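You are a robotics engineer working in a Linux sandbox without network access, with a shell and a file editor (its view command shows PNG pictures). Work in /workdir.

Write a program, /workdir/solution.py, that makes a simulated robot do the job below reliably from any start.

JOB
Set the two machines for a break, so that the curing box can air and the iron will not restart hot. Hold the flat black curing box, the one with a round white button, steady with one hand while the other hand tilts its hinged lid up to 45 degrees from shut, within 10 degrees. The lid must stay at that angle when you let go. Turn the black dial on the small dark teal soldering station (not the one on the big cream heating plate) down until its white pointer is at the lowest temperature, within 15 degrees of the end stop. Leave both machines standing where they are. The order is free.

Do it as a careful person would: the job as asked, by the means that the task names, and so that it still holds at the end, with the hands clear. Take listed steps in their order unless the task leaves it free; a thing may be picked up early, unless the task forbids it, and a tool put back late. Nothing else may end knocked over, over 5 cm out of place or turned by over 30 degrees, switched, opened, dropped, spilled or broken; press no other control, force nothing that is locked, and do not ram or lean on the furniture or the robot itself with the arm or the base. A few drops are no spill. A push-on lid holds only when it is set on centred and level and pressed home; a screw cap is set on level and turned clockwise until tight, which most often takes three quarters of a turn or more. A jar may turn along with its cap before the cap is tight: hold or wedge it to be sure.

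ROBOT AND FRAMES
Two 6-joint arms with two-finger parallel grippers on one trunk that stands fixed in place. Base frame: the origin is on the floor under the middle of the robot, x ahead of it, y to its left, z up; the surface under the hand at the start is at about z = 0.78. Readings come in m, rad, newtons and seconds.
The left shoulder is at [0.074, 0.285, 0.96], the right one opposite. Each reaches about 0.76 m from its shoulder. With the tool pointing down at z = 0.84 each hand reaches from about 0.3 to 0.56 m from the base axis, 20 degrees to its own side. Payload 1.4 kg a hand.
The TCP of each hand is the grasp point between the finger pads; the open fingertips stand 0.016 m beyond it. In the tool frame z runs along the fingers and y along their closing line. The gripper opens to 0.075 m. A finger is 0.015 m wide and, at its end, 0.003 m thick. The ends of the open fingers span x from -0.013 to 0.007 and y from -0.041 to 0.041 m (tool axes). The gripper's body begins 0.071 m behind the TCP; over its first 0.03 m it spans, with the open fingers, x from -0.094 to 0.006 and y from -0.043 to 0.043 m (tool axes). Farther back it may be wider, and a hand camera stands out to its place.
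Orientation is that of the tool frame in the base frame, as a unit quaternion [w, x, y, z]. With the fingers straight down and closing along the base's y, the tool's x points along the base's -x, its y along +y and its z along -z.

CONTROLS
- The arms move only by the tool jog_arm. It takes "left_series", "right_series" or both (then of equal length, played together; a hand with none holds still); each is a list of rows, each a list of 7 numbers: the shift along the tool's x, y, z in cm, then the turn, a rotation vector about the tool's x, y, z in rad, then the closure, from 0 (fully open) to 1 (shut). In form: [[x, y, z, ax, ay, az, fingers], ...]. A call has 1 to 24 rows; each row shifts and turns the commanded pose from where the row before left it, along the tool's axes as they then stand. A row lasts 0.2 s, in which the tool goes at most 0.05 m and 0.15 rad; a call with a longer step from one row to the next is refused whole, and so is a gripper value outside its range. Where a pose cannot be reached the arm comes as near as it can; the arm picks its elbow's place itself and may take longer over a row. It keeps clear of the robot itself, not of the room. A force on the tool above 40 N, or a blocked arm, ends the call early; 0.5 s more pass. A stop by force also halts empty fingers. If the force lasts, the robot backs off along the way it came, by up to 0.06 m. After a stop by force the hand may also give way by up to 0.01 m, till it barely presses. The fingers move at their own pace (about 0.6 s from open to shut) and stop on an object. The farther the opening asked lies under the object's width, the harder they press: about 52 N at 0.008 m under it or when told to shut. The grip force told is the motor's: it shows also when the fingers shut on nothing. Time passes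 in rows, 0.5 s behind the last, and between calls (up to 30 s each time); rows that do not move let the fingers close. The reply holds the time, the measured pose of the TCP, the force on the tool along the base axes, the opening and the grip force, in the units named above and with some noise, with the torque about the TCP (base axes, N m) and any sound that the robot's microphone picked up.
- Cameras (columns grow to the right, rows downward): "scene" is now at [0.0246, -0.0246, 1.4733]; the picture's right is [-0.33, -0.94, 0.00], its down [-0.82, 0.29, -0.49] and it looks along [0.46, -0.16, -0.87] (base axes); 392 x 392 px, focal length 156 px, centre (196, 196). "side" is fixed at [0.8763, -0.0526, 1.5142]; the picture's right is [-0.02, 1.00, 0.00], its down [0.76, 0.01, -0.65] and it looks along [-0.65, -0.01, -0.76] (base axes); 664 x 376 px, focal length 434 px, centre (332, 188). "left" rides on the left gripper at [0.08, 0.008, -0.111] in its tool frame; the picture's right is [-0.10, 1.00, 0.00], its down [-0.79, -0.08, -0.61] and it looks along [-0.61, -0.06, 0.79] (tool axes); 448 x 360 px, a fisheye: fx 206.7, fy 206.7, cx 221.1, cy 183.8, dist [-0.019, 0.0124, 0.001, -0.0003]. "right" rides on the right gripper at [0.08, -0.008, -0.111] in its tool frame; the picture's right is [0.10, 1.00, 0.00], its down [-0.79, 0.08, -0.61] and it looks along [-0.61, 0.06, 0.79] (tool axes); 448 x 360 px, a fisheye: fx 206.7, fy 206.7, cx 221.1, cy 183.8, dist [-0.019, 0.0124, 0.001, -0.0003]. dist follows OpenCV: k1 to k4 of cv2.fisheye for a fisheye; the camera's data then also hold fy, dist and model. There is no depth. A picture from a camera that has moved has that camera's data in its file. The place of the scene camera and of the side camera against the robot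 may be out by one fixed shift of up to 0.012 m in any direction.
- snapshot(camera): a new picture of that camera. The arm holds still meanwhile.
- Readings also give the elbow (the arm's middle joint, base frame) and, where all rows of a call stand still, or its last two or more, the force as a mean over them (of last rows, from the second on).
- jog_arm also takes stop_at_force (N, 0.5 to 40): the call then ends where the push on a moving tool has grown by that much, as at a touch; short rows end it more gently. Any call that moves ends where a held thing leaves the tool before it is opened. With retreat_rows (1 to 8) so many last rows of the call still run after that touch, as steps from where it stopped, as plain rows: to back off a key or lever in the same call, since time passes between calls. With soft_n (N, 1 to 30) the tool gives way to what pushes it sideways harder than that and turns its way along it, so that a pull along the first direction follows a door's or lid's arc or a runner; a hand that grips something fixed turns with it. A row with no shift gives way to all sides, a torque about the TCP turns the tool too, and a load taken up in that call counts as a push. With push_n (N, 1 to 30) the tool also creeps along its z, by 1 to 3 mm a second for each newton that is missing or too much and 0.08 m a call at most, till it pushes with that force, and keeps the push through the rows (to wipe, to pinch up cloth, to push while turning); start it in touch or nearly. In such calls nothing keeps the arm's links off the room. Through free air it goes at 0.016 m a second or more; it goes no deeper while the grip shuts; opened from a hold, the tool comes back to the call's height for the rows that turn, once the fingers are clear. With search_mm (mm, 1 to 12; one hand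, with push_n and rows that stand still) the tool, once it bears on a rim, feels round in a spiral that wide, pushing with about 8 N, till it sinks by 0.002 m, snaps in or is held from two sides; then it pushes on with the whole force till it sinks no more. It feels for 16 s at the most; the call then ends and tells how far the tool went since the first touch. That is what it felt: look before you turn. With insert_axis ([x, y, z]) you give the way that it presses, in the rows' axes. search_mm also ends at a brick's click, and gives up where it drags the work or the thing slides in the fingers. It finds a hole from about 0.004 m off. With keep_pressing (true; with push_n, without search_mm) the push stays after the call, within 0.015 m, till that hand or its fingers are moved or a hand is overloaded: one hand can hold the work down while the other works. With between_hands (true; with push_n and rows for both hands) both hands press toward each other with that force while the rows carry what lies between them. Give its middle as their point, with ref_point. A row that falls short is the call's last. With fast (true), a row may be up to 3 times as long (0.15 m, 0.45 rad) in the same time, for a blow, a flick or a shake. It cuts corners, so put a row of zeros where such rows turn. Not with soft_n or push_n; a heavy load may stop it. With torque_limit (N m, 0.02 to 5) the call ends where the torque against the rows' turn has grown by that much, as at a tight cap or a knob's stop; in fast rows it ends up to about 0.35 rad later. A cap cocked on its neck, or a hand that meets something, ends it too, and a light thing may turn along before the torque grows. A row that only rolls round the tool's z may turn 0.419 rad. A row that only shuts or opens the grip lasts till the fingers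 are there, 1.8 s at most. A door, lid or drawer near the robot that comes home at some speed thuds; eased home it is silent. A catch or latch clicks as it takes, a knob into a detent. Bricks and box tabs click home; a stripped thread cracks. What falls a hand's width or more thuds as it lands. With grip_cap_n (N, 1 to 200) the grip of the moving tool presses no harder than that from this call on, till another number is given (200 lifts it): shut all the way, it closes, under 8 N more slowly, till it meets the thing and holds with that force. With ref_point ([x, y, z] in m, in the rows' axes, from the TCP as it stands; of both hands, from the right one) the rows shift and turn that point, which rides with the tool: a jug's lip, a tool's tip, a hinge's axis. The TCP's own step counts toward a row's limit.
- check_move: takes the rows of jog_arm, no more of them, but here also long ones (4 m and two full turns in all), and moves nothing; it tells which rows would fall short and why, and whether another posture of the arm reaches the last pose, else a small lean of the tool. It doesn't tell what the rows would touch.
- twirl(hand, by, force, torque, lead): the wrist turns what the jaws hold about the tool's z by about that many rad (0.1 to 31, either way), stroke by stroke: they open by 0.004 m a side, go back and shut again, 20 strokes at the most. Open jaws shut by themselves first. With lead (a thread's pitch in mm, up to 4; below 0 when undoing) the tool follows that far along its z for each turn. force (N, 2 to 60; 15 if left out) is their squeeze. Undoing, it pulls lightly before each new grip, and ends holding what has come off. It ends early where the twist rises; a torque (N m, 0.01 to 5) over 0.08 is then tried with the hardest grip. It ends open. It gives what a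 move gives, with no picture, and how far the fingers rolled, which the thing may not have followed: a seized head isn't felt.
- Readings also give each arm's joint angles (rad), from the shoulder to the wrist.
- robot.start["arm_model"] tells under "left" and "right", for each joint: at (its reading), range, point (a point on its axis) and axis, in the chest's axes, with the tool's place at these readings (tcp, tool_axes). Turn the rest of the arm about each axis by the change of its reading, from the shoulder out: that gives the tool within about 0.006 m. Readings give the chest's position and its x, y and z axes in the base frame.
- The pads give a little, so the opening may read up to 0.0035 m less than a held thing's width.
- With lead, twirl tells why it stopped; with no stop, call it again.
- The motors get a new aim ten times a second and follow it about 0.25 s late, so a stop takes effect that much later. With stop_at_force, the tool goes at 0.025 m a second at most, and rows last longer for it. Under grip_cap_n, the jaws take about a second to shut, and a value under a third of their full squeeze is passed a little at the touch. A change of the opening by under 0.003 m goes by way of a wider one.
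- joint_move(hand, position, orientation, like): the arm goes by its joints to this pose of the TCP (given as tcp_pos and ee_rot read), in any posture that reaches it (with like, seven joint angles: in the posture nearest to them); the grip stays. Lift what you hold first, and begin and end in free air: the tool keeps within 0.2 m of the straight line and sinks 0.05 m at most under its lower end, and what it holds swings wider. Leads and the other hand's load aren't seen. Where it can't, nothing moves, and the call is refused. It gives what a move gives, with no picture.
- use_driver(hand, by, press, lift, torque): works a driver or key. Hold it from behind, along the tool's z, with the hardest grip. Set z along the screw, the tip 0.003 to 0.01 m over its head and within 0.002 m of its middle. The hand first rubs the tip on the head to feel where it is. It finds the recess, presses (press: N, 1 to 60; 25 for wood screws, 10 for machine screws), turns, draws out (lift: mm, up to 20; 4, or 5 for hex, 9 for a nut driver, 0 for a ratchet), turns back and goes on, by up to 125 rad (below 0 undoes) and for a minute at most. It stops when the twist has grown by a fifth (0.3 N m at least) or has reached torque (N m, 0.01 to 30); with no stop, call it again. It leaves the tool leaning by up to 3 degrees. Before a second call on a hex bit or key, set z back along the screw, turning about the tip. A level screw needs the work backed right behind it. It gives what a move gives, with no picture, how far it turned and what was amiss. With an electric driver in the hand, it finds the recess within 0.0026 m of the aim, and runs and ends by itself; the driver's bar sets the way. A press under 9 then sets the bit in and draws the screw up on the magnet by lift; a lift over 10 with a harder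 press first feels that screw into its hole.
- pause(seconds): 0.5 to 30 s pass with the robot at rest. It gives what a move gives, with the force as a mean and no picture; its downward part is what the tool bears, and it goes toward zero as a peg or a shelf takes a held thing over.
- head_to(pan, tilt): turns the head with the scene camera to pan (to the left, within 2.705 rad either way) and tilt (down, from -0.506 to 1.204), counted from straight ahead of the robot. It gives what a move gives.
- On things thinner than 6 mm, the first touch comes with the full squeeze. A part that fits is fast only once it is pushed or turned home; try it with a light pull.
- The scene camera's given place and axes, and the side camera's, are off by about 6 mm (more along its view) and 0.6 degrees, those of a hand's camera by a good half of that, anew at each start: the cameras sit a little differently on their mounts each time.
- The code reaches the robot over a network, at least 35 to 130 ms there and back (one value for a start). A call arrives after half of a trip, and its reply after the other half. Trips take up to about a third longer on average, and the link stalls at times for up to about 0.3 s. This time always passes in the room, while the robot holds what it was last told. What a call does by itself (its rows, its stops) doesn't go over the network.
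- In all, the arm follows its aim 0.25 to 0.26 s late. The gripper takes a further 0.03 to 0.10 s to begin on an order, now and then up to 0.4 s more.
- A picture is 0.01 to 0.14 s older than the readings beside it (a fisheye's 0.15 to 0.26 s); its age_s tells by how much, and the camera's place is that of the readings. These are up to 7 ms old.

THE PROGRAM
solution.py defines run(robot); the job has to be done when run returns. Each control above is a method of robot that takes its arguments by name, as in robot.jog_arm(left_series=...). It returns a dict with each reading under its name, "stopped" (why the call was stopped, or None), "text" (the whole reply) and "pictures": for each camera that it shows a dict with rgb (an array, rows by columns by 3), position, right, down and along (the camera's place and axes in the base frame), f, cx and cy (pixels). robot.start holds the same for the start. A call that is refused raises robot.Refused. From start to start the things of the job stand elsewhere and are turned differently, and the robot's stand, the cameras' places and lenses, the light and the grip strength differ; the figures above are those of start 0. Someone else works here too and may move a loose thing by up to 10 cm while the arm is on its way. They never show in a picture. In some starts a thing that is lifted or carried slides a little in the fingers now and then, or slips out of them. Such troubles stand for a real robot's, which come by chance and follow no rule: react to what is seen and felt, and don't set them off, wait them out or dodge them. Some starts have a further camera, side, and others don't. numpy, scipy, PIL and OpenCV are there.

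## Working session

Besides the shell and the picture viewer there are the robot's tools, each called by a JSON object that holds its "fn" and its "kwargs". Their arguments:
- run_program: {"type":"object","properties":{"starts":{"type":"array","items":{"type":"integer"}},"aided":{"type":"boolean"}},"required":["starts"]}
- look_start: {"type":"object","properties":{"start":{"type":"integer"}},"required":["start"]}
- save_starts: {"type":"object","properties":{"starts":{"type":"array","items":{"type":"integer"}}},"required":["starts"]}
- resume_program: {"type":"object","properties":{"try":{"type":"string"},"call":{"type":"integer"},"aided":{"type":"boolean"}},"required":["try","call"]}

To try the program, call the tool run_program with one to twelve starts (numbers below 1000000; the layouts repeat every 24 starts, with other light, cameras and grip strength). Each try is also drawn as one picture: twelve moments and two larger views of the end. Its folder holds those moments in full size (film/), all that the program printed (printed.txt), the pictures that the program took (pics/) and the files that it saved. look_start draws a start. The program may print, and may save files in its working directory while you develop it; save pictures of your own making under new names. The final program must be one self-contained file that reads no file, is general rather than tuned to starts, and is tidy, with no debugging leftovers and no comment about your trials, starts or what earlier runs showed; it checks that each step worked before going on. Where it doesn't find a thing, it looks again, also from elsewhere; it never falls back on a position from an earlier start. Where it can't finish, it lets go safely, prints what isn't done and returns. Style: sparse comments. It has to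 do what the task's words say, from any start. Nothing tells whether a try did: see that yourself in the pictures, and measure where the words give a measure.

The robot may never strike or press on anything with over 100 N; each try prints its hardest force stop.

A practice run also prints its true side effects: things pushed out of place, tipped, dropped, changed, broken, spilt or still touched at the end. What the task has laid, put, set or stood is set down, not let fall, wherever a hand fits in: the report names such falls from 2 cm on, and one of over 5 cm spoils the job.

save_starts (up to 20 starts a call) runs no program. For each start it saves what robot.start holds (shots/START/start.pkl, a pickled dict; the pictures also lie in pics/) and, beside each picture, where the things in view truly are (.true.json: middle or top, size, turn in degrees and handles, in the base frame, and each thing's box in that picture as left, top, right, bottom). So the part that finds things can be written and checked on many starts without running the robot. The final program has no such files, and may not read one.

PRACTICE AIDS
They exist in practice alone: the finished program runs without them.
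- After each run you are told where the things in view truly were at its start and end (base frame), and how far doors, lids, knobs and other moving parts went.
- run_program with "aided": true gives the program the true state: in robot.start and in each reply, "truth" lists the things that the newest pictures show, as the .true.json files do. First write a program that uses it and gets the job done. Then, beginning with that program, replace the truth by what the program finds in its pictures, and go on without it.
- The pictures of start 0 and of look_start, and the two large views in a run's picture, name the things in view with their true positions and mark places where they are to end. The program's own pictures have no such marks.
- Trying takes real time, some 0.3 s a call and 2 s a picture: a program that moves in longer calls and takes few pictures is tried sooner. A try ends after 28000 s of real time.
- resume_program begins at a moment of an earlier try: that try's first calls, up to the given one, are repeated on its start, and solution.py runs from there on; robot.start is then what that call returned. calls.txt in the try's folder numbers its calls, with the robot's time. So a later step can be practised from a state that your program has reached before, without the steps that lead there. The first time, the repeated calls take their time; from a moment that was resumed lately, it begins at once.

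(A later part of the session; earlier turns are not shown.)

```bash
cd /workdir && cat src/c_rig.py src/d_plan.py
```

```text
# ---------------------------------------------------------------- the robot

SURE, LIKELY = 0.48, 0.36


class Rig:
    """The robot, the poses it was last told to take, and the machines as last seen.

    `slack` is how far friction keeps each joint behind its command, `slip` takes a hand's
    readings to where that hand is among the machines, and `way_out` holds the poses by which
    each hand that is at work gets back into free air.
    """

    def __init__(self, robot):
        self.robot, self.readings = robot, robot.start
        self.told = {hand: self.tool(hand) for hand in SIDE}
        self.width = dict.fromkeys(SIDE, FULL_OPEN)
        self.slack = dict.fromkeys(SIDE, np.zeros(6))
        self.mount = dict.fromkeys(SIDE, NO_CHANGE)
        self.slip = dict.fromkeys(SIDE, NO_CHANGE)
        self.things, self.way_out = {}, {}
        self.lid_angle, self.setbacks = 0.0, 0

    def tool(self, hand):
        turn = Rotation.from_quat(np.roll(self.readings[hand + "_ee_rot"], -1))
        return Pose(np.array(self.readings[hand + "_tcp_pos"]), turn.as_matrix())

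    def opening(self, hand):
        return self.readings[hand + "_grip_width"]

    def balls(self, hand, poses=None):
        centres, radii = arm_balls(hand, poses or [self.tool(hand)], self.width[hand])
        return self.slip[hand].out(centres), radii

    def gaps(self, hand, path):
        """The arm's least distances on a path from each machine, the bench's clutter and the other arm."""
        balls = self.balls(hand, path)
        bench = (balls[0][..., 2] - balls[1]).min() - BENCH_Z - 0.02
        other = arms_gap(balls, self.balls(OTHER[hand])) - 0.01
        return np.array([thing.gaps(balls).min() for thing in self.things.values()] + [bench, other])

    def play(self, paths, **options):
        """Take each hand in `paths` through its poses, one a row."""
        count = max(map(len, paths.values()))
        for hand, path in paths.items():
            q, room = joints(hand, [self.told[hand], *path])
            if room.min() < min(0, room[0]) - 0.015:
                raise Setback(f"the {hand} hand cannot reach that far")
            for step in np.diff(q, axis=0):
                self.slack[hand] = np.clip(self.slack[hand] + step, -JOINT_LAG, JOINT_LAG)
        for first in range(0, count, 24):
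            series, ends = {}, {}
            for hand, path in paths.items():
                rows, at = [], self.told[hand]
                for k in range(first, min(count, first + 24)):
                    to = path[min(k, len(path) - 1)]
                    step, at = at.inverse() @ to, to
                    rows.append(np.r_[100 * step.p, rotvec(step.R), 1 - self.width[hand] / FULL_OPEN].tolist())
                series[hand + "_series"], ends[hand] = rows, at
            try:
                self.readings = self.robot.jog_arm(**series, **options)
            except self.robot.Refused as refusal:
                raise Setback(f"a move was refused ({refusal})") from None
            trouble = self.readings["stopped"] or next((k for k in self.readings if "out of reach" in k), None)
            if trouble:
                self.told.update({hand: self.tool(hand) for hand in paths})
                raise Setback(f"a move ended early ({trouble})")
            self.told.update(ends)

    def move(self, hand, pose, step=0.02):
        self.play({hand: line(self.told[hand], within_reach(hand, pose), step)})

    def leading(self, hand, path):
        """The commands that take the hand's reading along a path in spite of the joints' friction."""
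        told, *q = joints(hand, [self.told[hand], self.tool(hand), *path])[0]
        slack, commands = self.slack[hand], []
        droop = told - slack - q[0]
        for before, at in zip(q, q[1:]):
            slack = np.clip(slack + 4 * (at - before), -JOINT_LAG, JOINT_LAG)
            commands.append(tool_pose(hand, at + slack + droop))
        return commands

    def settle(self, hand, pose, within=np.inf):
        """Move until the reading, which trails the command, is at the pose."""
        pose = within_reach(hand, pose)
        for _ in range(3):
            self.play({hand: self.leading(hand, line(self.tool(hand), pose, 0.008, 0.06))})
            if norm(self.told[hand].p - self.tool(hand).p) > 0.028:
                raise Setback(f"something holds the {hand} hand back")
            if norm((pose.out(TIP) - self.tool(hand).out(TIP)) / within) < 1:
                break

    def grip(self, hand, width, **options):
        self.width[hand] = width
        self.play({hand: [self.told[hand]]}, **options)

    def travel(self, hand, goal):
        """Go through free air, by way of higher or nearer poses if the direct way is tight."""
        start, ways = self.told[hand], []
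        wanted = np.minimum(0.035, self.gaps(hand, [start, goal]) - 0.003)
        detours = (0, 0), (0.05, 0), (0.02, 0.07), (0.12, 0), (0.03, 0.15)
        for first, last in sorted(product(detours, repeat=2), key=np.sum):
            a, b = raised(hand, start, *first), raised(hand, goal, *last)
            path = line(start, a, 0.03) * any(first) + sweep(hand, a, b) + line(b, goal) * any(last)
            ways.append(((wanted - self.gaps(hand, path)).max(), path))
            if ways[-1][0] <= 0:
                break
        _, path = min(ways, key=lambda w: w[0])
        if np.any(self.gaps(hand, path) < np.minimum(wanted, 0.012)):
            raise Setback(f"no free way for the {hand} hand")
        self.play({hand: path})
        self.slip[hand] = NO_CHANGE

    def withdraw(self):
        """Let go and back out, the hand that came last first."""
        for hand in reversed(list(self.way_out)):
            if self.width[hand] == 0 and self.opening(hand) > 0.005:
                self.grip(hand, min(FULL_OPEN, self.opening(hand) + 0.027))
            for pose in self.way_out.pop(hand):
                self.move(hand, pose)
            self.move(hand, staging_pose(self, hand, self.told[hand]))

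    def view(self, hand):
        self.readings = self.robot.pause(seconds=0.5)
        tool, (centres, radii) = self.tool(hand), self.balls(OTHER[hand])
        view = View(self.robot.snapshot(camera=hand)["pictures"][hand], tool @ self.mount[hand] @ tool.inverse())
        view.hide_own_hand(tool, self.opening(hand))
        view.hide_balls((self.slip[hand].into(centres), radii))
        return view

    def neighbours(self, hand, thing):
        """The other machines, in terms of this hand's readings."""
        others = (other for other in self.things.values() if other.model is not thing.model)
        return [other._replace(pose=self.slip[hand].inverse() @ other.pose) for other in others]

    def sight(self, hand, thing, play=1e-4):
        """A new view, and the machine in it in terms of this hand's readings."""
        view = self.view(hand)
        clear = view.past(self.neighbours(hand, thing))
        seen = track(clear, thing, play)
        if seen.support < SURE:
            seen = max(seen, detect(clear, thing.model, thing.angle) or seen, key=lambda f: f.support)
        if seen.support < LIKELY:
            raise Setback(f"lost sight of the {thing.model.name}")
        if norm(seen.pose.p - thing.pose.p) > 0.045 or abs(wrap(seen.pose.yaw - thing.pose.yaw)) > 0.2:
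            raise Setback(f"the {thing.model.name} has been moved")
        self.slip[hand] = self.things[thing.model].pose @ seen.pose.inverse()
        return view, seen


def sweep(hand, start, goal):
    """The way between two poses on which all joints turn evenly."""
    (a, b), _ = joints(hand, [start, goal])
    coarse = [tool_pose(hand, q) for q in np.linspace(a, b, 9)]
    rows = max(max(norm(v.p - u.p) / 0.035, norm(rotvec(u.R.T @ v.R)) / 0.13) for u, v in zip(coarse, coarse[1:]))
    path = [tool_pose(hand, q) for q in np.linspace(a, b, int(8 * rows) + 2)[1:-1]] + [goal]
    return [pose for u, v in zip([start] + path, path) for pose in line(u, v, 0.045, 0.145)]


# ---------------------------------------------------------------- looking around

# Heading (toward the hand's own side), lean and distance from the shoulder.
LOOKOUTS = [(-0.4, 0.45, 0.36), (-0.55, 0.55, 0.47), (-0.1, 0.5, 0.43), (-0.85, 0.35, 0.38), (0.45, 0.45, 0.36)]
PARKED, FACING_WALL = (-0.15, 0.45, 0.3), (-0.4, 1.0, 0.36)


def lookout(hand, heading, lean, out):
    place = arm_base(hand) + rot(Z * heading * SIDE[hand]) @ X * out + 0.07 * Z
    return within_reach(hand, Pose(place, aim(heading * SIDE[hand], lean)))


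def park(rig, hands=SIDE):
    for hand in sorted(hands, key=lambda h: rig.told[h].p[0]):
        if norm(rig.told[hand].p - lookout(hand, *PARKED).p) > 0.01:
            rig.travel(hand, lookout(hand, *PARKED))


def note_machines(rig, views):
    for model, angles in (BOX, {0.0, rig.lid_angle / 2, rig.lid_angle}), (STATION, {0.0}), (FAN, {0.0}):
        fits = [(view, detect(view, model, angle)) for view in views for angle in angles]
        fits = [levelled(view, seen, seen) for view, seen in fits if seen and seen.support > SURE]
        if fits:
            rig.things[model] = max(fits, key=lambda f: f.support)


def wake_up(rig):
    """Lift the hands, find how their cameras sit, and take a first look at the bench."""
    for hand, at in list(rig.told.items()):
        cramped = max(0, 0.3 - norm((at.p - arm_base(hand))[:2]))
        if at.p[2] < 0.98:
            rig.move(hand, raised(hand, at, 1.0 - at.p[2], -cramped))
    rig.play({hand: sweep(hand, rig.told[hand], lookout(hand, *FACING_WALL)) for hand in SIDE})
    for hand in SIDE:
        shots = []
        for width in 0, FULL_OPEN:
            rig.grip(hand, width)
            shots.append((rig.view(hand), rig.tool(hand), rig.opening(hand)))
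        rig.mount[hand] = camera_mount(shots)
    rig.play({hand: sweep(hand, rig.told[hand], lookout(hand, *LOOKOUTS[0])) for hand in SIDE})
    note_machines(rig, [rig.view(hand) for hand in SIDE])


def find(rig, model):
    """Look from one place after another until the machine shows."""
    for place in np.roll(LOOKOUTS, -rig.setbacks, 0):
        if model in rig.things:
            break
        views = []
        for hand in SIDE:
            park(rig, [OTHER[hand]])
            rig.width[hand] = FULL_OPEN
            rig.travel(hand, lookout(hand, *place))
            views.append(rig.view(hand))
        note_machines(rig, views)
    if model not in rig.things:
        raise Setback(f"the {model.name} is nowhere to be seen")
    return rig.things[model]


def inspect(rig, thing, hands, height, play=1e-4):
    """Look at a machine from near by, and note anew where it and its neighbours stand."""
    park(rig)
    poses = ((hand, inspection_pose(rig, hand, thing, height)) for hand in hands)
    hand, pose = next((found for found in poses if found[1]), (None, None))
    if not pose:
        raise Setback(f"the {thing.model.name} is out of reach")
    rig.travel(hand, pose)
    rig.grip(hand, FULL_OPEN)
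    view, seen = rig.sight(hand, thing, play)
    if seen.support < SURE:
        raise Setback(f"the {thing.model.name} does not show clearly")
    for expected in rig.neighbours(hand, thing):
        found = track(view, expected)
        rig.things[found.model] = levelled(view, found if found.support > SURE else expected, seen)
    rig.things[thing.model] = levelled(view, seen, seen)
    rig.slip[hand] = rig.things[thing.model].pose @ seen.pose.inverse()
    return hand, view, seen


# ---------------------------------------------------------------- planning

LID_GOAL = 45 * DEG
ROOM = 0.15
UNSAFE = 100

# Points on the surface of the shut fingers, from their ends back (tool axes).
SKIN = np.array([
    (x, side * np.interp(z, (-52, -13, 16), (23.5, 6.5, 3)), z) for z in np.r_[16:-14:-2, -14:-50:-4]
    for x in np.linspace(7, np.interp(z, (-50, -27, 4, 16), (-50, -32, -14, -6)), 6) for side in (1, -1)]) / 1000
TAB_EDGE = np.array([TAB.mid[0], *TAB.lo[1:]])
BITE, DIP = 0.011, 6.5 * DEG


def shortfall(share):
    """Cost of having only a share of a wanted margin; under a quarter of it is unsafe."""
    return 8 * np.maximum(0, 1 - share)**2 + UNSAFE * (share < 0.25)


def crowding(things, balls, but):
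    """Cost, for each pose, of coming near the bench's clutter or the other machines."""
    centres, radii = balls
    bulk, want = radii > 0.0105, np.clip(2 * radii, 0.015, 0.03)
    cost = shortfall((centres[..., bulk, 2] - radii[bulk] - BENCH_Z - 0.012).min(-1) / 0.025)
    for thing in (thing for thing in things.values() if thing.model is not but):
        off_switch = thing.gaps(balls, thing.model.solids[1:2]) / 0.035
        cost += shortfall(np.minimum(thing.gaps(balls) / want, off_switch).min(-1))
    return cost


def ahead(points):
    """How far down in the hand's picture points lie (tool axes); the fingertips are at 0.55."""
    return np.arctan2(CAMERA[0] - points[..., 0], points[..., 2] - CAMERA[2])


def blindness(tools):
    """Cost of a poor view of the box, for each of many tool poses in the box's frame."""
    points = (BOX.points[::11] - tools.p[:, None]) @ tools.R
    shown = np.mean((np.abs(ahead(points) - 0.37) < 0.54) & (np.abs(unit(points - CAMERA)[..., 1]) < 0.75), 1)
    return 12 * np.maximum(0, 0.8 - shown)**2 + 30 * np.maximum(0, 0.07 - (tools.p + tools.R @ CAMERA)[:, 2])


def inspection_pose(rig, hand, thing, height):
    """A pose from which the hand's camera looks down at the whole machine, as steeply as the arm allows."""
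    options, turns, point = [], (0, -0.4, 0.4), thing.pose.p
    outline = thing.pose.out(thing.model.shape(thing.angle)[::7])
    for lean, back, turn, up in product(np.arange(10, 56, 5) * DEG, (0, 0.02, 0.04, 0.07, 0.1), turns, (0, 0.04, 0.08)):
        heading = bearing(hand, point) + turn
        pose = Pose(point + Z * (height + up) - rot(Z * heading) @ X * back, aim(heading, lean))
        angles = ahead(pose.into(outline))
        if angles.min() > -0.15 and angles.mean() < 0.45:
            unusual = abs(turn - turns[rig.setbacks % 3])
            options.append((unit(point - pose.out(CAMERA))[2] + 0.3 * unusual + 4 * up, pose))
    poses = [pose for _, pose in sorted(options, key=lambda o: o[0])]
    for pose, room in zip(poses, joints(hand, poses)[1]):
        if room > 0.04 and rig.gaps(hand, [pose]).min() > 0.025:
            return pose
    return None


def staging_pose(rig, hand, goal):
    """A pose near the goal that leaves room for the readings' error, with a free line down to it."""
    least, options = np.minimum(rig.gaps(hand, [goal]), 0.02), []
    for offset in lattice(0.025, 2, 2, 2) + 0.075 * Z:
        pose = within_reach(hand, goal.shifted(offset))
        if joints(hand, [pose])[1][0] > 0.02:
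            squeeze = max(0, (least - rig.gaps(hand, line(pose, goal))).max())
            cost = np.maximum(0, 0.04 - rig.gaps(hand, [pose])).sum() + 3 * squeeze + 0.2 * norm(offset)
            options.append((cost, pose))
    if not options:
        raise Setback(f"the {hand} hand finds no way in")
    return min(options, key=lambda o: o[0])[1]


def dial_grasp(heading, lean):
    """Tool pose in the station's frame with the pads on the dial and the tips just off the case."""
    R = aim(heading, lean)
    height = 0.004 - (SKIN @ R.T)[:, 2].min()
    return Pose(DIAL.mid - R[:, 2] * (height - DIAL.mid[2]) / np.cos(lean), R)


def plan_dial(things, hand, turn):
    """Lean, first heading (station's frame) and length of a stroke that turns the dial down."""
    station, plans = things[STATION].pose, []
    outward = bearing(hand, station.p) - station.yaw
    for strokes, lean, skew in product((1, 2, 3, 6), np.arange(15, 56, 3) * DEG, np.arange(-30, 31, 15) * DEG):
        stroke = turn / strokes
        first = outward + skew - stroke / 2
        poses = [station @ dial_grasp(first + f * stroke, lean) for f in (0, 0.5, 1)]
        poses += [pose.shifted(0.03 * Z) for pose in poses]
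        room = joints(hand, poses)[1].min()
        if stroke < 90 * DEG and room > ROOM / 3:
            cost = crowding(things, arm_balls(hand, poses, 0.05), STATION).max() + shortfall(room / ROOM)
            plans.append((cost + 0.8 * strokes + 3 * lean**2 + 0.2 * abs(skew), lean, first, stroke))
    if not plans or min(plans)[0] > UNSAFE:
        raise Setback("the dial is out of reach")
    return min(plans)[1:]


def hold_pose(hold):
    """Tool pose in the box's frame with the shut fingertips on the panel.

    A hold is heading, lean and roll, then x and y of the spot that is pressed.
    """
    heading, lean, roll, x, y = hold.T
    R = aim(heading, lean, roll)
    ends = R @ SKIN[:12].T
    low = ends[..., 2, :].min(-1)
    weight = np.exp((low[..., None, None] - ends[..., 2:, :]) / 0.001)
    foot = ((ends * weight).sum(-1) / weight.sum(-1)).T
    return Pose(np.stack([x - foot[0], y - foot[1], -low], -1), R)


def skin(tools):
    return tools.p[..., None, :] + SKIN @ tools.R.swapaxes(-1, -2)


def hook_pose(hook, angle):
    """Tool pose in the box's frame with the edge of the lid's tab resting on the shut, slanting fingers.

    A hook is heading, lean and roll, then x of the fingertips from the middle of the tab.
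    """
    heading, lean, roll, aside = hook.T
    R = aim(heading, lean, roll)
    x, y, z = (R @ SKIN.T).T.swapaxes(0, 1)
    dx, dy = aside - x[:12].mean(0), BITE - y.max(0)
    below_tab = (y + dy > 0) & (np.abs(x + dx) < TAB.half[0] + 0.001)
    dz = -np.where(below_tab, z, z.min(0)).max(0)
    return Pose(BOX.joint(angle).out(TAB_EDGE) + np.stack([dx, dy, dz], -1), R)


def hook_entry(hook, angle):
    """The poses above, before and under the tab."""
    under = hook_pose(hook, angle - DIP)
    before = under.shifted(-0.012 * under.R[..., 2] - 0.013 * Y)
    return before.shifted(0.028 * Z), before, under


def bite(tools, angle=0.0):
    """How far shut fingers at these poses (box's frame) reach in under the tab."""
    x, y, _ = (BOX.joint(angle).into(skin(tools)[..., :36, :]) - TAB_EDGE).T
    return np.minimum(y, TAB.half[0] - np.abs(x)).max(0)


def resting_angle(tool):
    """The lid's angle when its tab lies on shut fingers at this pose (box's frame)."""
    x, y, z = (skin(tool) - BOX.pivot).T
    edge = TAB_EDGE - BOX.pivot
    in_reach = (np.hypot(y, z) < norm(edge[1:])) & (np.abs(x - edge[0]) < TAB.half[0])
    if not in_reach.any():
        raise Setback("the fingers slipped off the lid")
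    return (np.arctan2(z, -y) - edge[2] / np.hypot(y, z))[in_reach].max()


def reach_cost(things, hand, stages):
    """Cost of each of many ways through some stages (box's frame), and the arm's balls (stage, way)."""
    poses, shape = [things[BOX].pose @ stage for stage in stages], (len(stages), len(stages[0].p))
    centres, radii = arm_balls(hand, poses, 0)
    balls = centres.reshape(*shape, -1, 3), radii
    room = joints(hand, poses)[1].reshape(shape).min(0)
    return shortfall(room / ROOM) + crowding(things, balls, BOX).max(0) + blindness(stages[0]), balls


def hold_cost(things, hand, holds):
    at, (_, lean, _, x, y) = hold_pose(holds), holds.T
    cost, (centres, radii) = reach_cost(things, hand, [at.shifted(0.025 * Z), at])
    fingers = things[BOX].pose.out(skin(at)[:, ::5]), 0
    bulk = centres[1][:, radii > 0.0105], radii[radii > 0.0105]
    lids = [things[BOX]._replace(angle=angle) for angle in (0, 0.3, 0.6, 0.87)]
    off_lid = np.min([lid.gaps(balls, [LID, TAB]).min(1) / want
                      for lid in lids for balls, want in ((fingers, 0.014), (bulk, 0.025))], 0)
    off_button = things[BOX].gaps(fingers, [BUTTON]).min(1) / 0.015
    off_edge = np.minimum(BODY.hi[0] - x, BODY.hi[1] - np.abs(y)) / 0.014
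    cost += shortfall(off_lid) + 2 * shortfall(off_button) + shortfall(off_edge) + lean**2 + (y / 0.05)**2
    return cost, (centres[1:], radii)


def hook_cost(things, hand, hooks):
    stages = [*hook_entry(hooks, 0), hook_pose(hooks, 0.45), hook_pose(hooks, 0.85), hook_entry(hooks, LID_GOAL)[1]]
    cost, (centres, radii) = reach_cost(things, hand, stages)
    for stage, angle in (2, 0), (4, 0.85):
        bulk = centres[stage][:, radii > 0.0105], radii[radii > 0.0105]
        cost += shortfall(things[BOX]._replace(angle=angle).gaps(bulk).min(1) / 0.02)
    fingers = skin(stages[2])[:, :200]
    off_tab, off_bench = TAB.distance(fingers).min(1) / 0.009, (fingers[..., 2].min(1) - BODY.lo[2]) / 0.006
    cost += shortfall((bite(stages[2]) - 0.006) / 0.005) + 2 * shortfall(off_tab) + shortfall(off_bench)
    return cost, (centres, radii)


def plan_lid(things):
    """The hand that holds, its hold and the other hand's hook, found by random search."""
    rng, plans = np.random.default_rng(0), []
    for hand in SIDE:
        a, b = (bearing(h, things[BOX].pose.p) - things[BOX].pose.yaw for h in (hand, OTHER[hand]))
        low = np.array([a - 1.4, 0.2, -2, 0.056, -0.039, b - 1.4, 0.6, -2, -0.012])
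        high = np.array([a + 1.4, 1.2, 2, 0.072, 0.034, b + 1.4, 1.3, 2, 0.012])
        pool = rng.uniform(low, high, (4000, 9))
        holds = pool[hold_cost(things, hand, pool[:, :5])[0].argsort()[:150], :5]
        hooks = pool[hook_cost(things, OTHER[hand], pool[:, 5:])[0].argsort()[:150], 5:]
        pool = np.c_[rng.choice(holds, 2000), rng.choice(hooks, 2000)]
        for spread in np.geomspace(0.1, 0.01, 10):
            hold_part, holder = hold_cost(things, hand, pool[:, :5])
            hook_part, lifter = hook_cost(things, OTHER[hand], pool[:, 5:])
            gap = [arms_gap((holder[0][:, k], holder[1]), (lifter[0][:, k], lifter[1])) for k in range(len(pool))]
            cost = hold_part + hook_part + 2 * shortfall(np.array(gap) / 0.045)
            best = pool[cost.argsort()[:40]]
            mixed = np.c_[best[:, :5], rng.permutation(best[:, 5:])]
            varied = np.repeat(best, 10, 0) + spread * (high - low) * rng.normal(size=(400, 9)) * rng.random((400, 9))
            pool = np.vstack([best, mixed, np.clip(varied, low, high)])
        plans.append((cost.min(), hand, best[0, :5], best[0, 5:]))
    cost, *plan = min(plans, key=lambda p: p[0])
    if cost > UNSAFE:
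        raise Setback("the two hands cannot both get at the curing box")
    return plan
```

```bash
cd /workdir && cat src/e_job.py; cat dev/x1.py; cat dev/build.sh; cat dev/wrap.py
```

```text
# ---------------------------------------------------------------- the job

HOLD_FORCE, LID_FORCE = 6.0, 0.5
ROUNDS = 7


def steer(rig, hand, seen, local, within):
    """Bring the fingertips to a pose in the machine's frame, until a new picture agrees."""
    for leeway in 1, 1.15, 1.3, 1.45, 1.6:
        rig.settle(hand, seen.pose @ local, 0.8 * within)
        _, seen = rig.sight(hand, seen)
        if norm((seen.pose.into(rig.tool(hand).out(TIP)) - local.out(TIP)) / within) < leeway:
            return seen
    raise Setback(f"the {hand} hand does not get to its place")


def approach(rig, hand, model, local):
    """Come from free air to a pose in the machine's frame, looking on the way."""
    thing = rig.things[model]
    rig.slip[hand] = NO_CHANGE
    stage = staging_pose(rig, hand, thing.pose @ local)
    rig.travel(hand, stage)
    _, seen = rig.sight(hand, thing)
    rig.way_out[hand] = []
    for pose in line(thing.pose.inverse() @ stage, local, 0.05, 1)[:-1]:
        seen = steer(rig, hand, seen, pose, 0.01)
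    return steer(rig, hand, seen, local, 0.007)


def turn_dial_down(rig):
    """One round at the dial; true if it is seen to be down already."""
    station = find(rig, STATION)
    hands = sorted(SIDE, key=lambda h: norm(station.pose.p - arm_base(h)))
    hand, view, station = inspect(rig, station, hands, 0.075)
    angle = read_dial(view, station)
    if angle is None:
        raise Setback("the dial's pointer does not show")
    if angle < 8 * DEG:
        return True
    lean, first, stroke = plan_dial(rig.things, hand, angle)
    grasp = dial_grasp(first, lean)
    rig.width[hand] = 0.05
    station = approach(rig, hand, STATION, grasp.shifted(0.02 * Z))
    rig.way_out[hand] = [rig.told[hand].shifted(0.01 * Z)]
    station = steer(rig, hand, station, grasp, 0.0035)
    rig.grip(hand, 0, grip_cap_n=18)
    if abs(rig.opening(hand) - 2 * DIAL.half[0]) > 0.005:
        rig.grip(hand, 0.05)
        raise Setback("the fingers missed the dial")
    at = rig.tool(hand)
    arm = at.R @ (at.into(station.pose.out(DIAL.mid)) * [1, 0, 1])
    turns = rot(np.outer(np.linspace(0, stroke, int(stroke / 0.07) + 2)[1:], station.pose.R[:, 2]))
    try:
        rig.play({hand: rig.leading(hand, [within_reach(hand, Pose(at.p + arm - R @ arm, R @ at.R)) for R in turns])})
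    finally:
        rig.way_out[hand] = [rig.tool(hand).shifted(0.04 * Z)]
    return False


def press_panel(rig, hand, hold):
    """Pin the box down with the shut fingertips, well off its button."""
    at = hold_pose(hold)
    box = approach(rig, hand, BOX, at.shifted(0.03 * Z))
    box = steer(rig, hand, box, at.shifted(0.014 * Z), np.array([0.003, 0.003, 0.008]))
    rig.settle(hand, box.pose @ at.shifted(0.003 * Z))
    touching = within_reach(hand, rig.told[hand].shifted(-0.003 * Z))
    rig.way_out[hand] = [touching, touching.shifted(0.04 * Z)]
    rig.play({hand: [pressing(hand, touching, -force * Z) for force in np.linspace(0, HOLD_FORCE, 8)]})
    if norm(box.pose.into(rig.tool(hand).out(TIP)) - at.out(TIP)) > 0.014:
        raise Setback("the holding fingers slid off the curing box")


def hook_tab(rig, hand, hook):
    """Slide the shut fingers in under the lid's tab."""
    above, before, under = hook_entry(hook, rig.lid_angle)
    box = approach(rig, hand, BOX, above)
    rig.way_out[hand] = [box.pose @ above.shifted(0.01 * Z)]
    box = steer(rig, hand, box, before, 0.005)
    rig.way_out[hand].insert(0, rig.told[hand])
    for least in BITE - 0.003, BITE - 0.005:
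        rig.settle(hand, box.pose @ under)
        _, box = rig.sight(hand, box)
        at = box.pose.inverse() @ rig.tool(hand)
        if bite(at, box.angle) > least and resting_angle(at) < box.angle + DEG:
            return box
    raise Setback("the fingers did not get under the lid's tab")


def lift_lid(rig, hand, hook):
    """Carry the tab along its arc. Shortfalls are made up along the arc alone, as the tab clings to the fingers."""
    held_at = rig.tool(OTHER[hand]).p
    box = hook_tab(rig, hand, hook)
    at = rig.tool(hand)
    angle = resting_angle(box.pose.inverse() @ at)
    lids = [box.pose @ BOX.joint(a) for a in np.arange(angle, LID_GOAL + 14 * DEG, DEG)]
    path = [within_reach(hand, at.shifted(lid.out(TAB_EDGE) - lids[0].out(TAB_EDGE))) for lid in lids]
    commands = [pressing(hand, pose, min(1, k / 8) * LID_FORCE * lid.R[:, 2])
                for k, (pose, lid) in enumerate(zip(rig.leading(hand, path), lids))]
    while angle < LID_GOAL:
        count = int(np.clip(0.6 * (LID_GOAL - angle) / DEG + 2, 2, 21))
        rows, commands = commands[:count][::-3][::-1], commands[count:]
        if not rows:
            raise Setback("the lid does not give")
        rig.way_out[hand] = [box.pose @ hook_entry(hook, angle + count * DEG)[1].shifted(-0.01 * Y)]
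        rig.play({hand: rows})
        note_lid(rig, resting_angle(box.pose.inverse() @ rig.tool(hand)))
        _, box = rig.sight(hand, box._replace(angle=rig.lid_angle), 0.1)
        angle = resting_angle(box.pose.inverse() @ rig.tool(hand))
        if norm(rig.tool(OTHER[hand]).p - held_at) > 0.012:
            raise Setback("the holding fingers slid off the curing box")


def note_lid(rig, angle):
    rig.lid_angle = angle if angle > 3 * DEG else 0.0
    rig.things[BOX] = rig.things[BOX]._replace(angle=rig.lid_angle)


def tilt_lid(rig):
    """One round at the box; true if its lid is seen to stand right already."""
    box = find(rig, BOX)
    hands = sorted(SIDE, key=lambda h: -unit(box.pose.into(arm_base(h)))[1])
    _, view, box = inspect(rig, box, hands, 0.14, 0.2 if box.angle else 1e-4)
    note_lid(rig, read_lid(view, box).angle)
    if abs(rig.lid_angle - LID_GOAL) < 7 * DEG:
        return True
    if rig.lid_angle > LID_GOAL:
        raise Setback("the lid stands too far open")
    holder, hold, hook = plan_lid(rig.things)
    for hand in SIDE:
        rig.grip(hand, 0)
    park(rig, [OTHER[holder]])
    press_panel(rig, holder, hold)
    lift_lid(rig, OTHER[holder], hook)
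    return False


def clear_hands(rig):
    for action in rig.withdraw, rig.withdraw, lambda: park(rig), lambda: park(rig):
        try:
            action()
        except Setback as setback:
            print(f"While clearing the hands: {setback}.")


def see_to(rig, model, work):
    """Repeat a piece of work until it is seen to be done; gives the reason if it never is."""
    reason = "it does not stay as set"
    for _ in range(ROUNDS):
        try:
            if work(rig):
                return None
            rig.withdraw()
        except Setback as setback:
            reason = setback
            rig.setbacks += 1
            clear_hands(rig)
            rig.things.pop(model, None)
    return reason


def run(robot):
    rig = Rig(robot)
    wake_up(rig)
    for model, work, aim_ in (STATION, turn_dial_down, "turning the dial down"), (BOX, tilt_lid, "tilting the lid"):
        reason = see_to(rig, model, work)
        if reason:
            print(f"Not done: {aim_}, because {reason}.")
    clear_hands(rig)

_hc = hook_cost
LAB = Solid((-26, -69, 4), (-2, -27, 11), PRINT, PRINT)
def hook_cost(things, hand, hooks):
    c, b = _hc(things, hand, hooks)
    return c + 3 * shortfall(LAB.distance(skin(hook_pose(hooks, 0))).min(1) / 0.008), b
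def run(robot):
    rig = Rig(robot); wake_up(rig)
    try: tilt_lid(rig)
    except Setback as e: print(e)
    clear_hands(rig)
    robot.snapshot(camera="scene")
cd /workdir; cat src/[a-e]_*.py > dev/sol.py; cat dev/sol.py $1 dev/wrap.py > solution.py


# ======== development wrapper
import pickle as _pk, time as _tm, traceback as _tb
np.set_printoptions(precision=3, suppress=True, linewidth=170, legacy='1.25')
_LOG = []; _TXT = []
def dbg(*a): _TXT.append(' '.join(str(x) for x in a))
class _Spy:
    def __init__(s, r): s._r = r; s.start = r.start; s.Refused = r.Refused; s.n = 0; _LOG.append(('start', {}, r.start))
    def __getattr__(s, k):
        def f(**kw):
            r = getattr(s._r, k)(**kw); s.n += k != 'check_move'; _LOG.append((k, kw, r))
            return r
        return f
def _hook():
    op, os_ = Rig.play, Rig.sight
    def play(s, paths, **o):
        try: op(s, paths, **o)
        finally:
            for h in paths:
                r = s.readings
                dbg(f"#{s.robot.n} t={r['time']:.1f} {h[0]} n={len(paths[h])}", s.told[h].p, 'err', (1000*(s.tool(h).p-s.told[h].p)).round(1), (rotvec(s.tool(h).R@s.told[h].R.T)/DEG).round(1), 'F', r[h+'_contact_force'], 'w', r[h+'_grip_width'], r['stopped'] or '')
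    def sight(s, hand, thing, play=1e-4):
        _LOG.append(('sight', dict(hand=hand, name=thing.model.name, p=thing.pose.p, R=thing.pose.R, angle=thing.angle, play=play, mount=tuple(s.mount[hand]), near=[(t.model.name, tuple(t.pose), t.angle) for t in s.neighbours(hand, thing)]), None))
        v, t = os_(s, hand, thing, play)
        _LOG.append(('seen', dict(p=t.pose.p, R=t.pose.R, angle=t.angle, support=t.support), None))
        dbg(f'  #{s.robot.n} SEE {hand[0]} {t.model.name} {t.support:.2f}', t.pose.p, 'd', (1000*(t.pose.p-thing.pose.p)).round(1), (rotvec(t.pose.R@thing.pose.R.T)/DEG).round(1), 'ang %.1f' % (t.angle/DEG), 'tcp', (1000*t.pose.into(s.tool(hand).out(TIP))).round(1))
        return v, t
    Rig.play, Rig.sight = play, sight
    def tap(name, show):
        f = globals().get(name)
        if f:
            def g(*a, **k):
                t = _tm.process_time(); r = f(*a, **k); dbg('  ', name, '%.1fs' % (_tm.process_time()-t), show(r, *a)); return r
            globals()[name] = g
    tap('detect', lambda r, *a: r and (r.model.name, r.pose.p, round(float(r.pose.yaw/DEG)), round(float(r.support), 2)))
    tap('camera_mount', lambda r, *a: (_LOG.append(('mount', tuple(r), None)), (1000*(r.out(CAMERA)-CAMERA)).round(1), (rotvec(r.R)/DEG).round(2))[1:])
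    tap('resting_angle', lambda r, *a: (round(r/DEG, 1), 'bite', round(1000*bite(a[0], r), 1)))
    tap('read_dial', lambda r, *a: r and round(r/DEG, 1))
    tap('read_lid', lambda r, *a: (round(r.angle/DEG, 1), round(r.support, 2)))
    tap('plan_dial', lambda r, *a: np.array(r)/DEG)
    tap('plan_lid', lambda r, *a: (_LOG.append(('plan', dict(plan=r, things={m.name: (t.pose.p, t.pose.R) for m, t in a[0].items()}), None)), r)[1])
    tap('staging_pose', lambda r, *a: r.p - a[2].p)
    tap('inspect', lambda r, *a: [(m.name[:4], t.pose.p[:2], round(float(t.pose.yaw/DEG)), round(float(t.support), 2)) for m, t in a[0].things.items()])
    oi = Setback.__init__
    def init(s, *a): oi(s, *a); dbg('SETBACK', *a)
    Setback.__init__ = init
_hook()
_run = run
def run(robot):
    try: _run(_Spy(robot))
    except Exception: print(_tb.format_exc()[-900:])
    finally:
        _pk.dump(_LOG, open('log.pkl', 'wb')); open('dbg.txt', 'w').write('\n'.join(_TXT)+'\n')
```

```bash
cd /workdir && ls; ls runs 2>/dev/null | tail; ls dev; cat dev/lab.py dev/lg.sh dev/res.py dev/show.py dev/ed.py; ls shots | head -50
```

```text
dev
pics
runs
shots
solution.py
src
start0
008_start51
008_start59
009_start25
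009_start26
009_start28
009_start29
009_start37
009_start45
010_start45
011_start45
ba.py
base.py
bench.py
build.sh
calib.py
common.py
diag.py
dial0.py
e1.py
e2.py
e3.py
ed.py
err1.py
fan0.py
fing.py
kin0.py
lab.py
lay.py
lg.sh
out
plantest.py
refit.py
res.py
show.py
sol.py
stiff.py
t1.py
t2.py
tipview.py
vis0.py
wrap.py
x1.py
from show import *
L=pickle.load(open(rundir(sys.argv[1])+'/log.pkl','rb')); k=-1; last=None
for name,kw,r in L:
    if r is None: continue
    k+=1
    T={t['name']:t for t in r.get('truth') or []}
    if name=='snapshot' and 'paper warranty label' in T:
        l=T['paper warranty label']; s=str((l['centre'],l['own_corners'][0],l['own_corners'][1]))
        if s!=last: print(k,s,{a:b for a,b in T.get('curing box lid',{}).items() if a in('angle','value','at','now','turned_to')})
        last=s
f=$(ls -d /workdir/runs/*_start$1 | tail -1)/dbg.txt
if [ "$2" = all ]; then cat $f; else grep -v '^#' $f; fi | sed 's/soldering station/S/; s/curing box/B/; s/array//g; s/ 0\.[0-9]s//; s/[][(),]/ /g; s/  */ /g; s/resting_angle/RA/'
import sys,re,glob
for n in sys.argv[1:]:
    t=open(sorted(glob.glob('/workdir/runs/*_start%s/dbg.txt'%n))[-1]).read()
    ra=re.findall(r"SEE.*\n.*resting_angle.*\((.*), 'bite', (.*)\)",t)
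    sup=[float(x) for x in re.findall(r'SEE . \w+ \w+ ([\d.]+)',t)]
    print(n,'sees',len(sup),'min',min(sup+[1]),'dial',*re.findall(r'read_dial \S+ (.*)',t),'| RA',*['%.0f/%.0f'%(float(a),float(b)) for a,b in ra],'| lid',*re.findall(r'read_lid \S+ \((.*),',t),'|','; '.join(re.findall(r'SETBACK (.*)',t)))
import sys
from common import *
from sol import *
np.set_printoptions(precision=3,suppress=True,linewidth=170)
MOD={m.name:m for m in(BOX,STATION,FAN)}
def rundir(n): return sorted(glob.glob('/workdir/runs/*_start%d/log.pkl'%int(n)))[-1][:-8]
def shots(n):
    L=pickle.load(open(rundir(n)+'/log.pkl','rb')); out=[]; k=-1; ask=None
    class R: start=L[0][2]
    g=Rig(R)
    for name,kw,r in L:
        if name=='mount': g.mount[out[-1]['hand']]=Pose(*kw); continue
        if name=='sight': ask=kw; m=kw['mount']; g.mount[kw['hand']]=Pose(*m) if len(m)==2 else Pose(m,np.eye(3)); continue
        if name=='seen': out[-1]['seen']=Thing(out[-1]['ask'].model,Pose(kw['p'],kw['R']),kw['angle'],kw['support']); continue
        if r is None: continue
        k+=name!='check_move'
        if 'left_tcp_pos' in r: g.readings=r
        if name=='snapshot':
            h=kw['camera']; d=dict(k=k,hand=h,pic=r['pictures'][h],ask=None,seen=None,truth=r.get('truth'))
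            if h in SIDE:
                v=View(d['pic'],g.tool(h)@g.mount[h]@g.tool(h).inverse()); v.rgb=d['pic']['rgb']; v.hide_own_hand(g.tool(h),g.opening(h)); g.width={x:g.opening(x) for x in SIDE}; v.hide_balls(g.balls(OTHER[h])); d.update(view=v,tool=g.tool(h),width=g.opening(h))
                if ask: d.update(ask=Thing(MOD[ask['name']],Pose(ask['p'],ask['R']),ask['angle'],0),play=ask['play'],view=v.past([Thing(MOD[n],Pose(*p),a,1) for n,p,a in ask.get('near',[])]))
                ask=None
            out.append(d)
    return out
def draw(view,th,size=380,label='',dots=True,tool=None):
    c=view.centre; k=size/430
    if th:
        uv=view.project(th.pose.out(th.model.shape(th.angle))); u=np.clip(uv,0,[448,360]); c=(u.min(0)+u.max(0))/2; k=size/(np.ptp(u,axis=0).max()*1.2+10)
    im=cv2.warpAffine(view.rgb,np.c_[np.eye(2)*k,size/2-k*c],(size,size),flags=cv2.INTER_CUBIC)
    im=np.clip(330*(im/255.)**.55,0,255).astype(np.uint8)[:,:,::-1].copy()
    if th and dots:
        keep,n,step=th.model.edges(view,th.pose,th.angle)
        if len(keep):
            off,conf=nearest_edges(view,uv[keep],n,step,2)
            for p,g in zip(uv[keep],conf*np.exp(-(off/1.2)**2)):
                x,y=np.round((p-c)*k+size/2).astype(int); cv2.rectangle(im,(x,y),(x+1,y+1),(0,255,0) if g>.4 else (0,0,255),-1)
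        label+=' %.2f a%.0f'%(th.support,th.angle/DEG)
    cv2.putText(im,label,(3,14),0,0.45,(0,255,255),1); return im
if __name__=='__main__':
    S=shots(sys.argv[1]); ks=list(map(int,sys.argv[2:])); ims=[]; last=None
    for d in S:
        last=d['seen'] or d['ask'] or last
        if ks and d['k'] not in ks: continue
        if 'view' in d: ims.append(draw(d['view'],d['seen'] or d['ask'],label=f"{d['k']} {d['hand']}"))
        else:
            u,v=project(d['pic'],last.pose.p+[0,0,.03]); ims.append(gam(cv2.warpAffine(d['pic']['rgb'],np.array([[2,0,190-2*u],[0,2,250-2*v]]),(380,380),flags=cv2.INTER_CUBIC),.5)[:,:,::-1])
    cv2.imwrite('/workdir/dev/out/a.png',grid(ims[:12],4)); print([(d['k'],d['hand'][0]) for d in S])
def sub(f,a,b):
    f='/workdir/'+F.get(f,f); s=open(f).read(); assert s.count(a)==1,(f,s.count(a),a); open(f,'w').write(s.replace(a,b))
def between(f,a,b,new):
    f='/workdir/'+F.get(f,f); s=open(f).read(); i=s.index(a); j=s.index(b,i) if b else len(s); open(f,'w').write(s[:i]+new+s[j:])
F=dict(a='src/a_geom.py',b='src/b_vision.py',c='src/c_rig.py',d='src/d_plan.py',e='src/e_job.py')
0
1
10
11
12
13
14
15
16
17
18
19
2
20
21
22
23
3
4
5
6
7
8
9
```

{"fn": "look_start", "kwargs": {"start": 45}}

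```text
time: 0.0
left_tcp_pos: [0.3008, 0.3966, 1.0006]
left_ee_rot: [-0.003, -0.002, 1.0, 0.005]
left_contact_force: [0.4, -0.4, -0.2]
left_moment: [0.04, -0.02, 0.02]
left_grip_width: 0.0748
left_grip_force: 0.1
left_joint angles: [-0.321, 0.112, 0.0, 1.625, 1.405, 1.583, -0.318]
left_elbow: [0.1073, 0.3166, 1.2244]
right_tcp_pos: [0.2793, -0.2776, 0.9989]
right_ee_rot: [0.0, 0.0, 1.0, 0.003]
right_contact_force: [0.9, -0.3, 0.3]
right_moment: [0.03, 0.05, 0.03]
right_grip_width: 0.0747
right_grip_force: 0.1
right_joint angles: [0.082, -0.028, 0.0, 1.778, 1.389, 1.564, 0.082]
right_elbow: [0.0704, -0.2996, 1.2258]
chest position: [0.0, -0.0001, 0.9601]
chest axes: [[1.0, 0.0, 0.0], [0.0, 1.0, 0.0], [0.0, 0.0, 1.0]]
head pan, tilt: [-0.367, 1.007]
pictures: runs/012_start45/pics/000_scene.png, runs/012_start45/pics/000_right.png, runs/012_start45/pics/000_left.png, runs/012_start45/pics/000_side.png
```

View /workdir/runs/012_start45/pics/000_side.png

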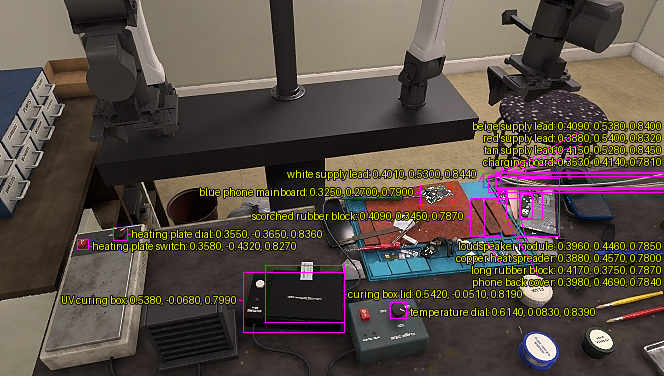

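```bash
cd /workdir/dev && cat common.py lay.py plantest.py; ls ../runs/009_start45 ../runs/009_start45/film; cat ../runs/009_start45/*.txt | grep -v '^ *#' | tail -30 | cut -c1-200
```

```text
import pickle,json,glob,numpy as np, cv2
def truth(s):
    T={}
    for f in glob.glob(f'/workdir/shots/{s}/pics/*.true.json'):
        for t in json.load(open(f))['things']:
            T.setdefault(t['name'],t)
            T[t['name']].setdefault('cams',[]).append(f.split('_')[-1].split('.')[0])
    return T
def start(s): return pickle.load(open(f'/workdir/shots/{s}/start.pkl','rb'))
def project(c,P):
    P=np.asarray(P,float)
    R=np.array([c['right'],c['down'],c['along']],float)
    q=(P-np.asarray(c['position']))@R.T
    if c.get('model')=='fisheye':
        r=np.hypot(q[...,0],q[...,1]); th=np.arctan2(r,q[...,2]); k=c['dist']
        td=th*(1+k[0]*th**2+k[1]*th**4+k[2]*th**6+k[3]*th**8)
        s=td/np.maximum(r,1e-9)
        return np.stack([c['cx']+c['f']*q[...,0]*s,c['cy']+c['fy']*q[...,1]*s],-1)
    z=np.maximum(q[...,2],1e-6)
    return np.stack([c['cx']+c['f']*q[...,0]/z,c['cy']+c['f']*q[...,1]/z],-1)
def ortho(c,cx,cy,z,half,res,img=None):
    n=int(2*half/res)
    u=(np.arange(n)-n/2+.5)*res
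    X=cx-u[:,None]+0*u[None,:]; Y=cy-u[None,:]+0*u[:,None]
    uv=project(c,np.stack([X,Y,0*X+z],-1)).astype(np.float32)
    return cv2.remap(c['rgb'] if img is None else img,uv[...,0]-.5,uv[...,1]-.5,cv2.INTER_CUBIC)
def gam(im,g=0.55): return (255*(im/255.)**g).astype(np.uint8)
def grid(ims,n):
    while len(ims)%n: ims=ims+[np.zeros_like(ims[0])]
    return np.vstack([np.hstack(ims[i:i+n]) for i in range(0,len(ims),n)])
def pic(path):
    c=json.load(open(path+'.json')); c['rgb']=cv2.imread(path+'.png')[:,:,::-1].copy()
    for k in('position','right','down','along'): c[k]=np.array(c[k])
    return c
def boxframe(T):
    l=T['curing box lid']; a=np.array(l['axis']); u=-a/np.linalg.norm(a); b=T['UV curing box']
    y=np.radians(b['yaw']); u2=np.array([np.cos(y),np.sin(y),u[2]]); u=u+u2; u/=np.linalg.norm(u)
    v=np.cross([0,0,1],u); v/=np.linalg.norm(v); w=np.cross(u,v)
    return np.array(b['centre'])+0.015*w,np.array([u,v,w]).T
def plane(c,o,a,b,ra,rb,res,g=.5,gain=1.,tick=0.01):
    A=np.arange(ra[0],ra[1],res); B=np.arange(rb[0],rb[1],res)
    uv=project(c,np.asarray(o)+A[None,:,None]*np.asarray(a)+B[:,None,None]*np.asarray(b)).astype(np.float32)
    im=cv2.remap(c['rgb'],uv[...,0]-.5,uv[...,1]-.5,cv2.INTER_CUBIC)
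    im=np.clip(gam(im,g)*gain,0,255).astype(np.uint8)[:,:,::-1].copy()
    for x in np.arange(np.ceil(ra[0]/tick),ra[1]/tick):
        for y in np.arange(np.ceil(rb[0]/tick),rb[1]/tick):
            cv2.circle(im,(int(round((x*tick-ra[0])/res)),int(round((y*tick-rb[0])/res))),1,(0,0,255) if x==0 or y==0 else ((255,0,0) if x%5==0 and y%5==0 else (0,160,0)),-1)
    return im
from plantest import *
def top(W,extra=(),size=380,label=''):
    im=np.full((size,size,3),255,np.uint8); k=size/0.62; c=np.array([.47,-.05]) if W[BOX].pose.p[1]<.2 else np.array([.3,.3])
    px=lambda P:np.int32(np.round(np.stack([size/2-(P[...,1]-c[1])*k,size/2-(P[...,0]-c[0])*k],-1)))
    for x in np.arange(0,.9,.1): cv2.line(im,px(np.array([x,-1,0])),px(np.array([x,1,0])),(230,230,230)); cv2.putText(im,'%.1f'%x,(0,int(px(np.array([x,0,0]))[1])),0,.35,(0,0,0))
    for y in np.arange(-.6,.7,.1): cv2.line(im,px(np.array([0,y,0])),px(np.array([1,y,0])),(230,230,230) if abs(y)>.01 else (180,180,180))
    for t in W.values():
        for s in t.model.solids:
            if s.flat: continue
            P=t.pose.out(np.array([[s.lo[0],s.lo[1],0],[s.hi[0],s.lo[1],0],[s.hi[0],s.hi[1],0],[s.lo[0],s.hi[1],0]])); cv2.polylines(im,[px(P)],True,(0,0,0))
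    for (C,r),col in extra:
        for p,rr in zip(C[0],r): cv2.circle(im,px(p),int(rr*k),col)
    cv2.putText(im,label,(30,14),0,.5,(0,0,255)); return im
if __name__=='__main__':
    cv2.imwrite('out/a.png',grid([top(world(s),size=260,label=str(s)) for s in range(24)],6))
from common import *
from sol import *
import time,sys
np.set_printoptions(precision=3,suppress=True)
def world(s):
    T=truth(s); o,R=boxframe(T); y=-45*DEG if s==13 else -90*DEG; Rs=rot(Z*y); d=np.array(T['temperature dial']['pivot'])
    if s==23: f=np.array([.52,-.18,.791])
    else: f=d+Rs@[.313,-.044,-.037]
    return {BOX:Thing(BOX,Pose(o,R),0.,1),STATION:Thing(STATION,Pose(d,Rs),0.,1),FAN:Thing(FAN,Pose(f,Rs),0.,1)}
def ang(R):
    h=np.arctan2(R[1,2],R[0,2]); l=np.arccos(-R[2,2]); return np.round(np.array([h,l,rotvec(aim(h,l).T@R)[2]])/DEG).astype(int)
def describe(W,h,a,k):
    b=W[BOX].pose; (ca,),A=hold_cost(W,h,a[None]); (ck,),K=hook_cost(W,OTHER[h],k[None]); A=A[0][:,0],A[1]; K=K[0][:,0],K[1]
    g=lambda o:' '.join('%s%d'%(n,1000*v) for n,v in [('S',W[STATION].gaps(o).min()),('F',W[FAN].gaps(o).min() if FAN in W else 1),('B',(o[0][...,2]-o[1])[:,o[1]>.0105].min()-.78)] if v<.035)
    at=b@hold_pose(a); sk=(at.out(SKIN),0); lid=min(W[BOX]._replace(angle=x).gaps(sk,[LID,TAB]).min() for x in np.arange(0,.88,.05))
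    d=lambda v:'%d %d %d'%(wrap(v[0]+b.yaw)/DEG,v[1]/DEG,v[2]/DEG)
    return (f"hold {h[0]} {d(a)} ({a[3]*1000:.0f},{a[4]*1000:.0f}) c{ca:.1f} r{joints(h,[at])[1][0]:.2f} lid{lid*1000:.0f} but{1000*W[BOX].gaps(sk,[BUTTON]).min():.0f} {g(A)} | hook {d(k)} x{k[3]*1000:.0f} c{ck:.1f} bite{bite(hook_entry(k,0)[2])*1000:.0f} tab{TAB.distance(skin(hook_entry(k,0)[2])).min()*1000:.0f} low{skin(hook_entry(k,0)[2])[:,2].min()*1000:.0f} {g(K)} | gap {1000*arms_gap(A,K):.0f}"),A,K
if __name__=='__main__':
  for s in map(int,sys.argv[1:]) if sys.argv[1:] else range(24):
    W=world(s); t=time.time()
    try: print(s,describe(W,*plan_lid(W))[0],'%.0fs'%(time.time()-t))
    except Setback as e: print(s,e)
../runs/009_start45:
calls.txt
dbg.txt
film
film.png
log.pkl
pics
printed.txt
solution.py

../runs/009_start45/film:
00_0s.png
01_11s.png
02_16s.png
03_30s.png
04_44s.png
05_55s.png
06_68s.png
07_82s.png
08_94s.png
09_106s.png
10_112s.png
11_119s.png
   camera_mount 0.1s (array([-3.7, -3.8,  1.9]), array([-0.58, -0.39, -0.01]))
   detect 1.7s ('curing box', array([ 0.552, -0.061,  0.787]), -106, 0.59)
   detect 1.7s ('curing box', array([ 0.539, -0.061,  0.816]), -108, 0.49)
   detect 0.5s ('soldering station', array([0.618, 0.098, 0.817]), -91, 0.61)
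   detect 0.6s ('soldering station', array([0.615, 0.09 , 0.831]), -91, 0.48)
   detect 0.5s ('fume fan', array([ 0.59 , -0.237,  0.752]), -91, 0.59)
   detect 0.4s ('fume fan', array([ 0.577, -0.222,  0.775]), -91, 0.68)
   inspect 0.7s [('curi', array([ 0.548, -0.075]), -105, 0.57), ('sold', array([0.618, 0.084]), -89, 0.73), ('fume', array([ 0.594, -0.235]), -88, 0.68)]
   read_dial 0.0s 74.8
   plan_dial 0.1s [42.    30.049 74.776]
   staging_pose 0.3s [0.    0.    0.025]
   inspect 0.6s [('curi', array([ 0.547, -0.073]), -105, 0.54), ('sold', array([0.618, 0.084]), -88, 0.68), ('fume', array([ 0.575, -0.225]), -86, 0.51)]
   read_dial 0.0s 2.6
   inspect 0.6s [('curi', array([ 0.544, -0.057]), -106, 0.56), ('sold', array([0.618, 0.092]), -93, 0.57), ('fume', array([ 0.58 , -0.229]), -90, 0.48)]
   read_lid 0.4s (0.6, 0.56)
   plan_lid 8.6s ['right', array([2.252, 0.716, 0.595, 0.062, 0.009]), array([ 1.232,  0.95 ,  1.338, -0.001])]
   staging_pose 0.3s [0.    0.    0.025]
   staging_pose 0.2s [-0.025  0.     0.025]
   resting_angle 0.0s (-6.7, 'bite', 8.1)
   resting_angle 0.0s (-6.7, 'bite', 8.1)
   resting_angle 0.0s (11.9, 'bite', 10.2)
   resting_angle 0.0s (12.4, 'bite', 8.6)
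   resting_angle 0.0s (34.4, 'bite', 11.4)
   resting_angle 0.0s (33.6, 'bite', 9.4)
   resting_angle 0.0s (41.6, 'bite', 9.6)
   resting_angle 0.0s (43.2, 'bite', 11.4)
   resting_angle 0.0s (47.4, 'bite', 11.1)
   resting_angle 0.0s (48.1, 'bite', 11.0)
   inspect 0.7s [('curi', array([ 0.544, -0.051]), -105, 0.5), ('sold', array([0.62 , 0.094]), -93, 0.59), ('fume', array([ 0.583, -0.222]), -89, 0.48)]
   read_lid 0.4s (49.8, 0.5)
```

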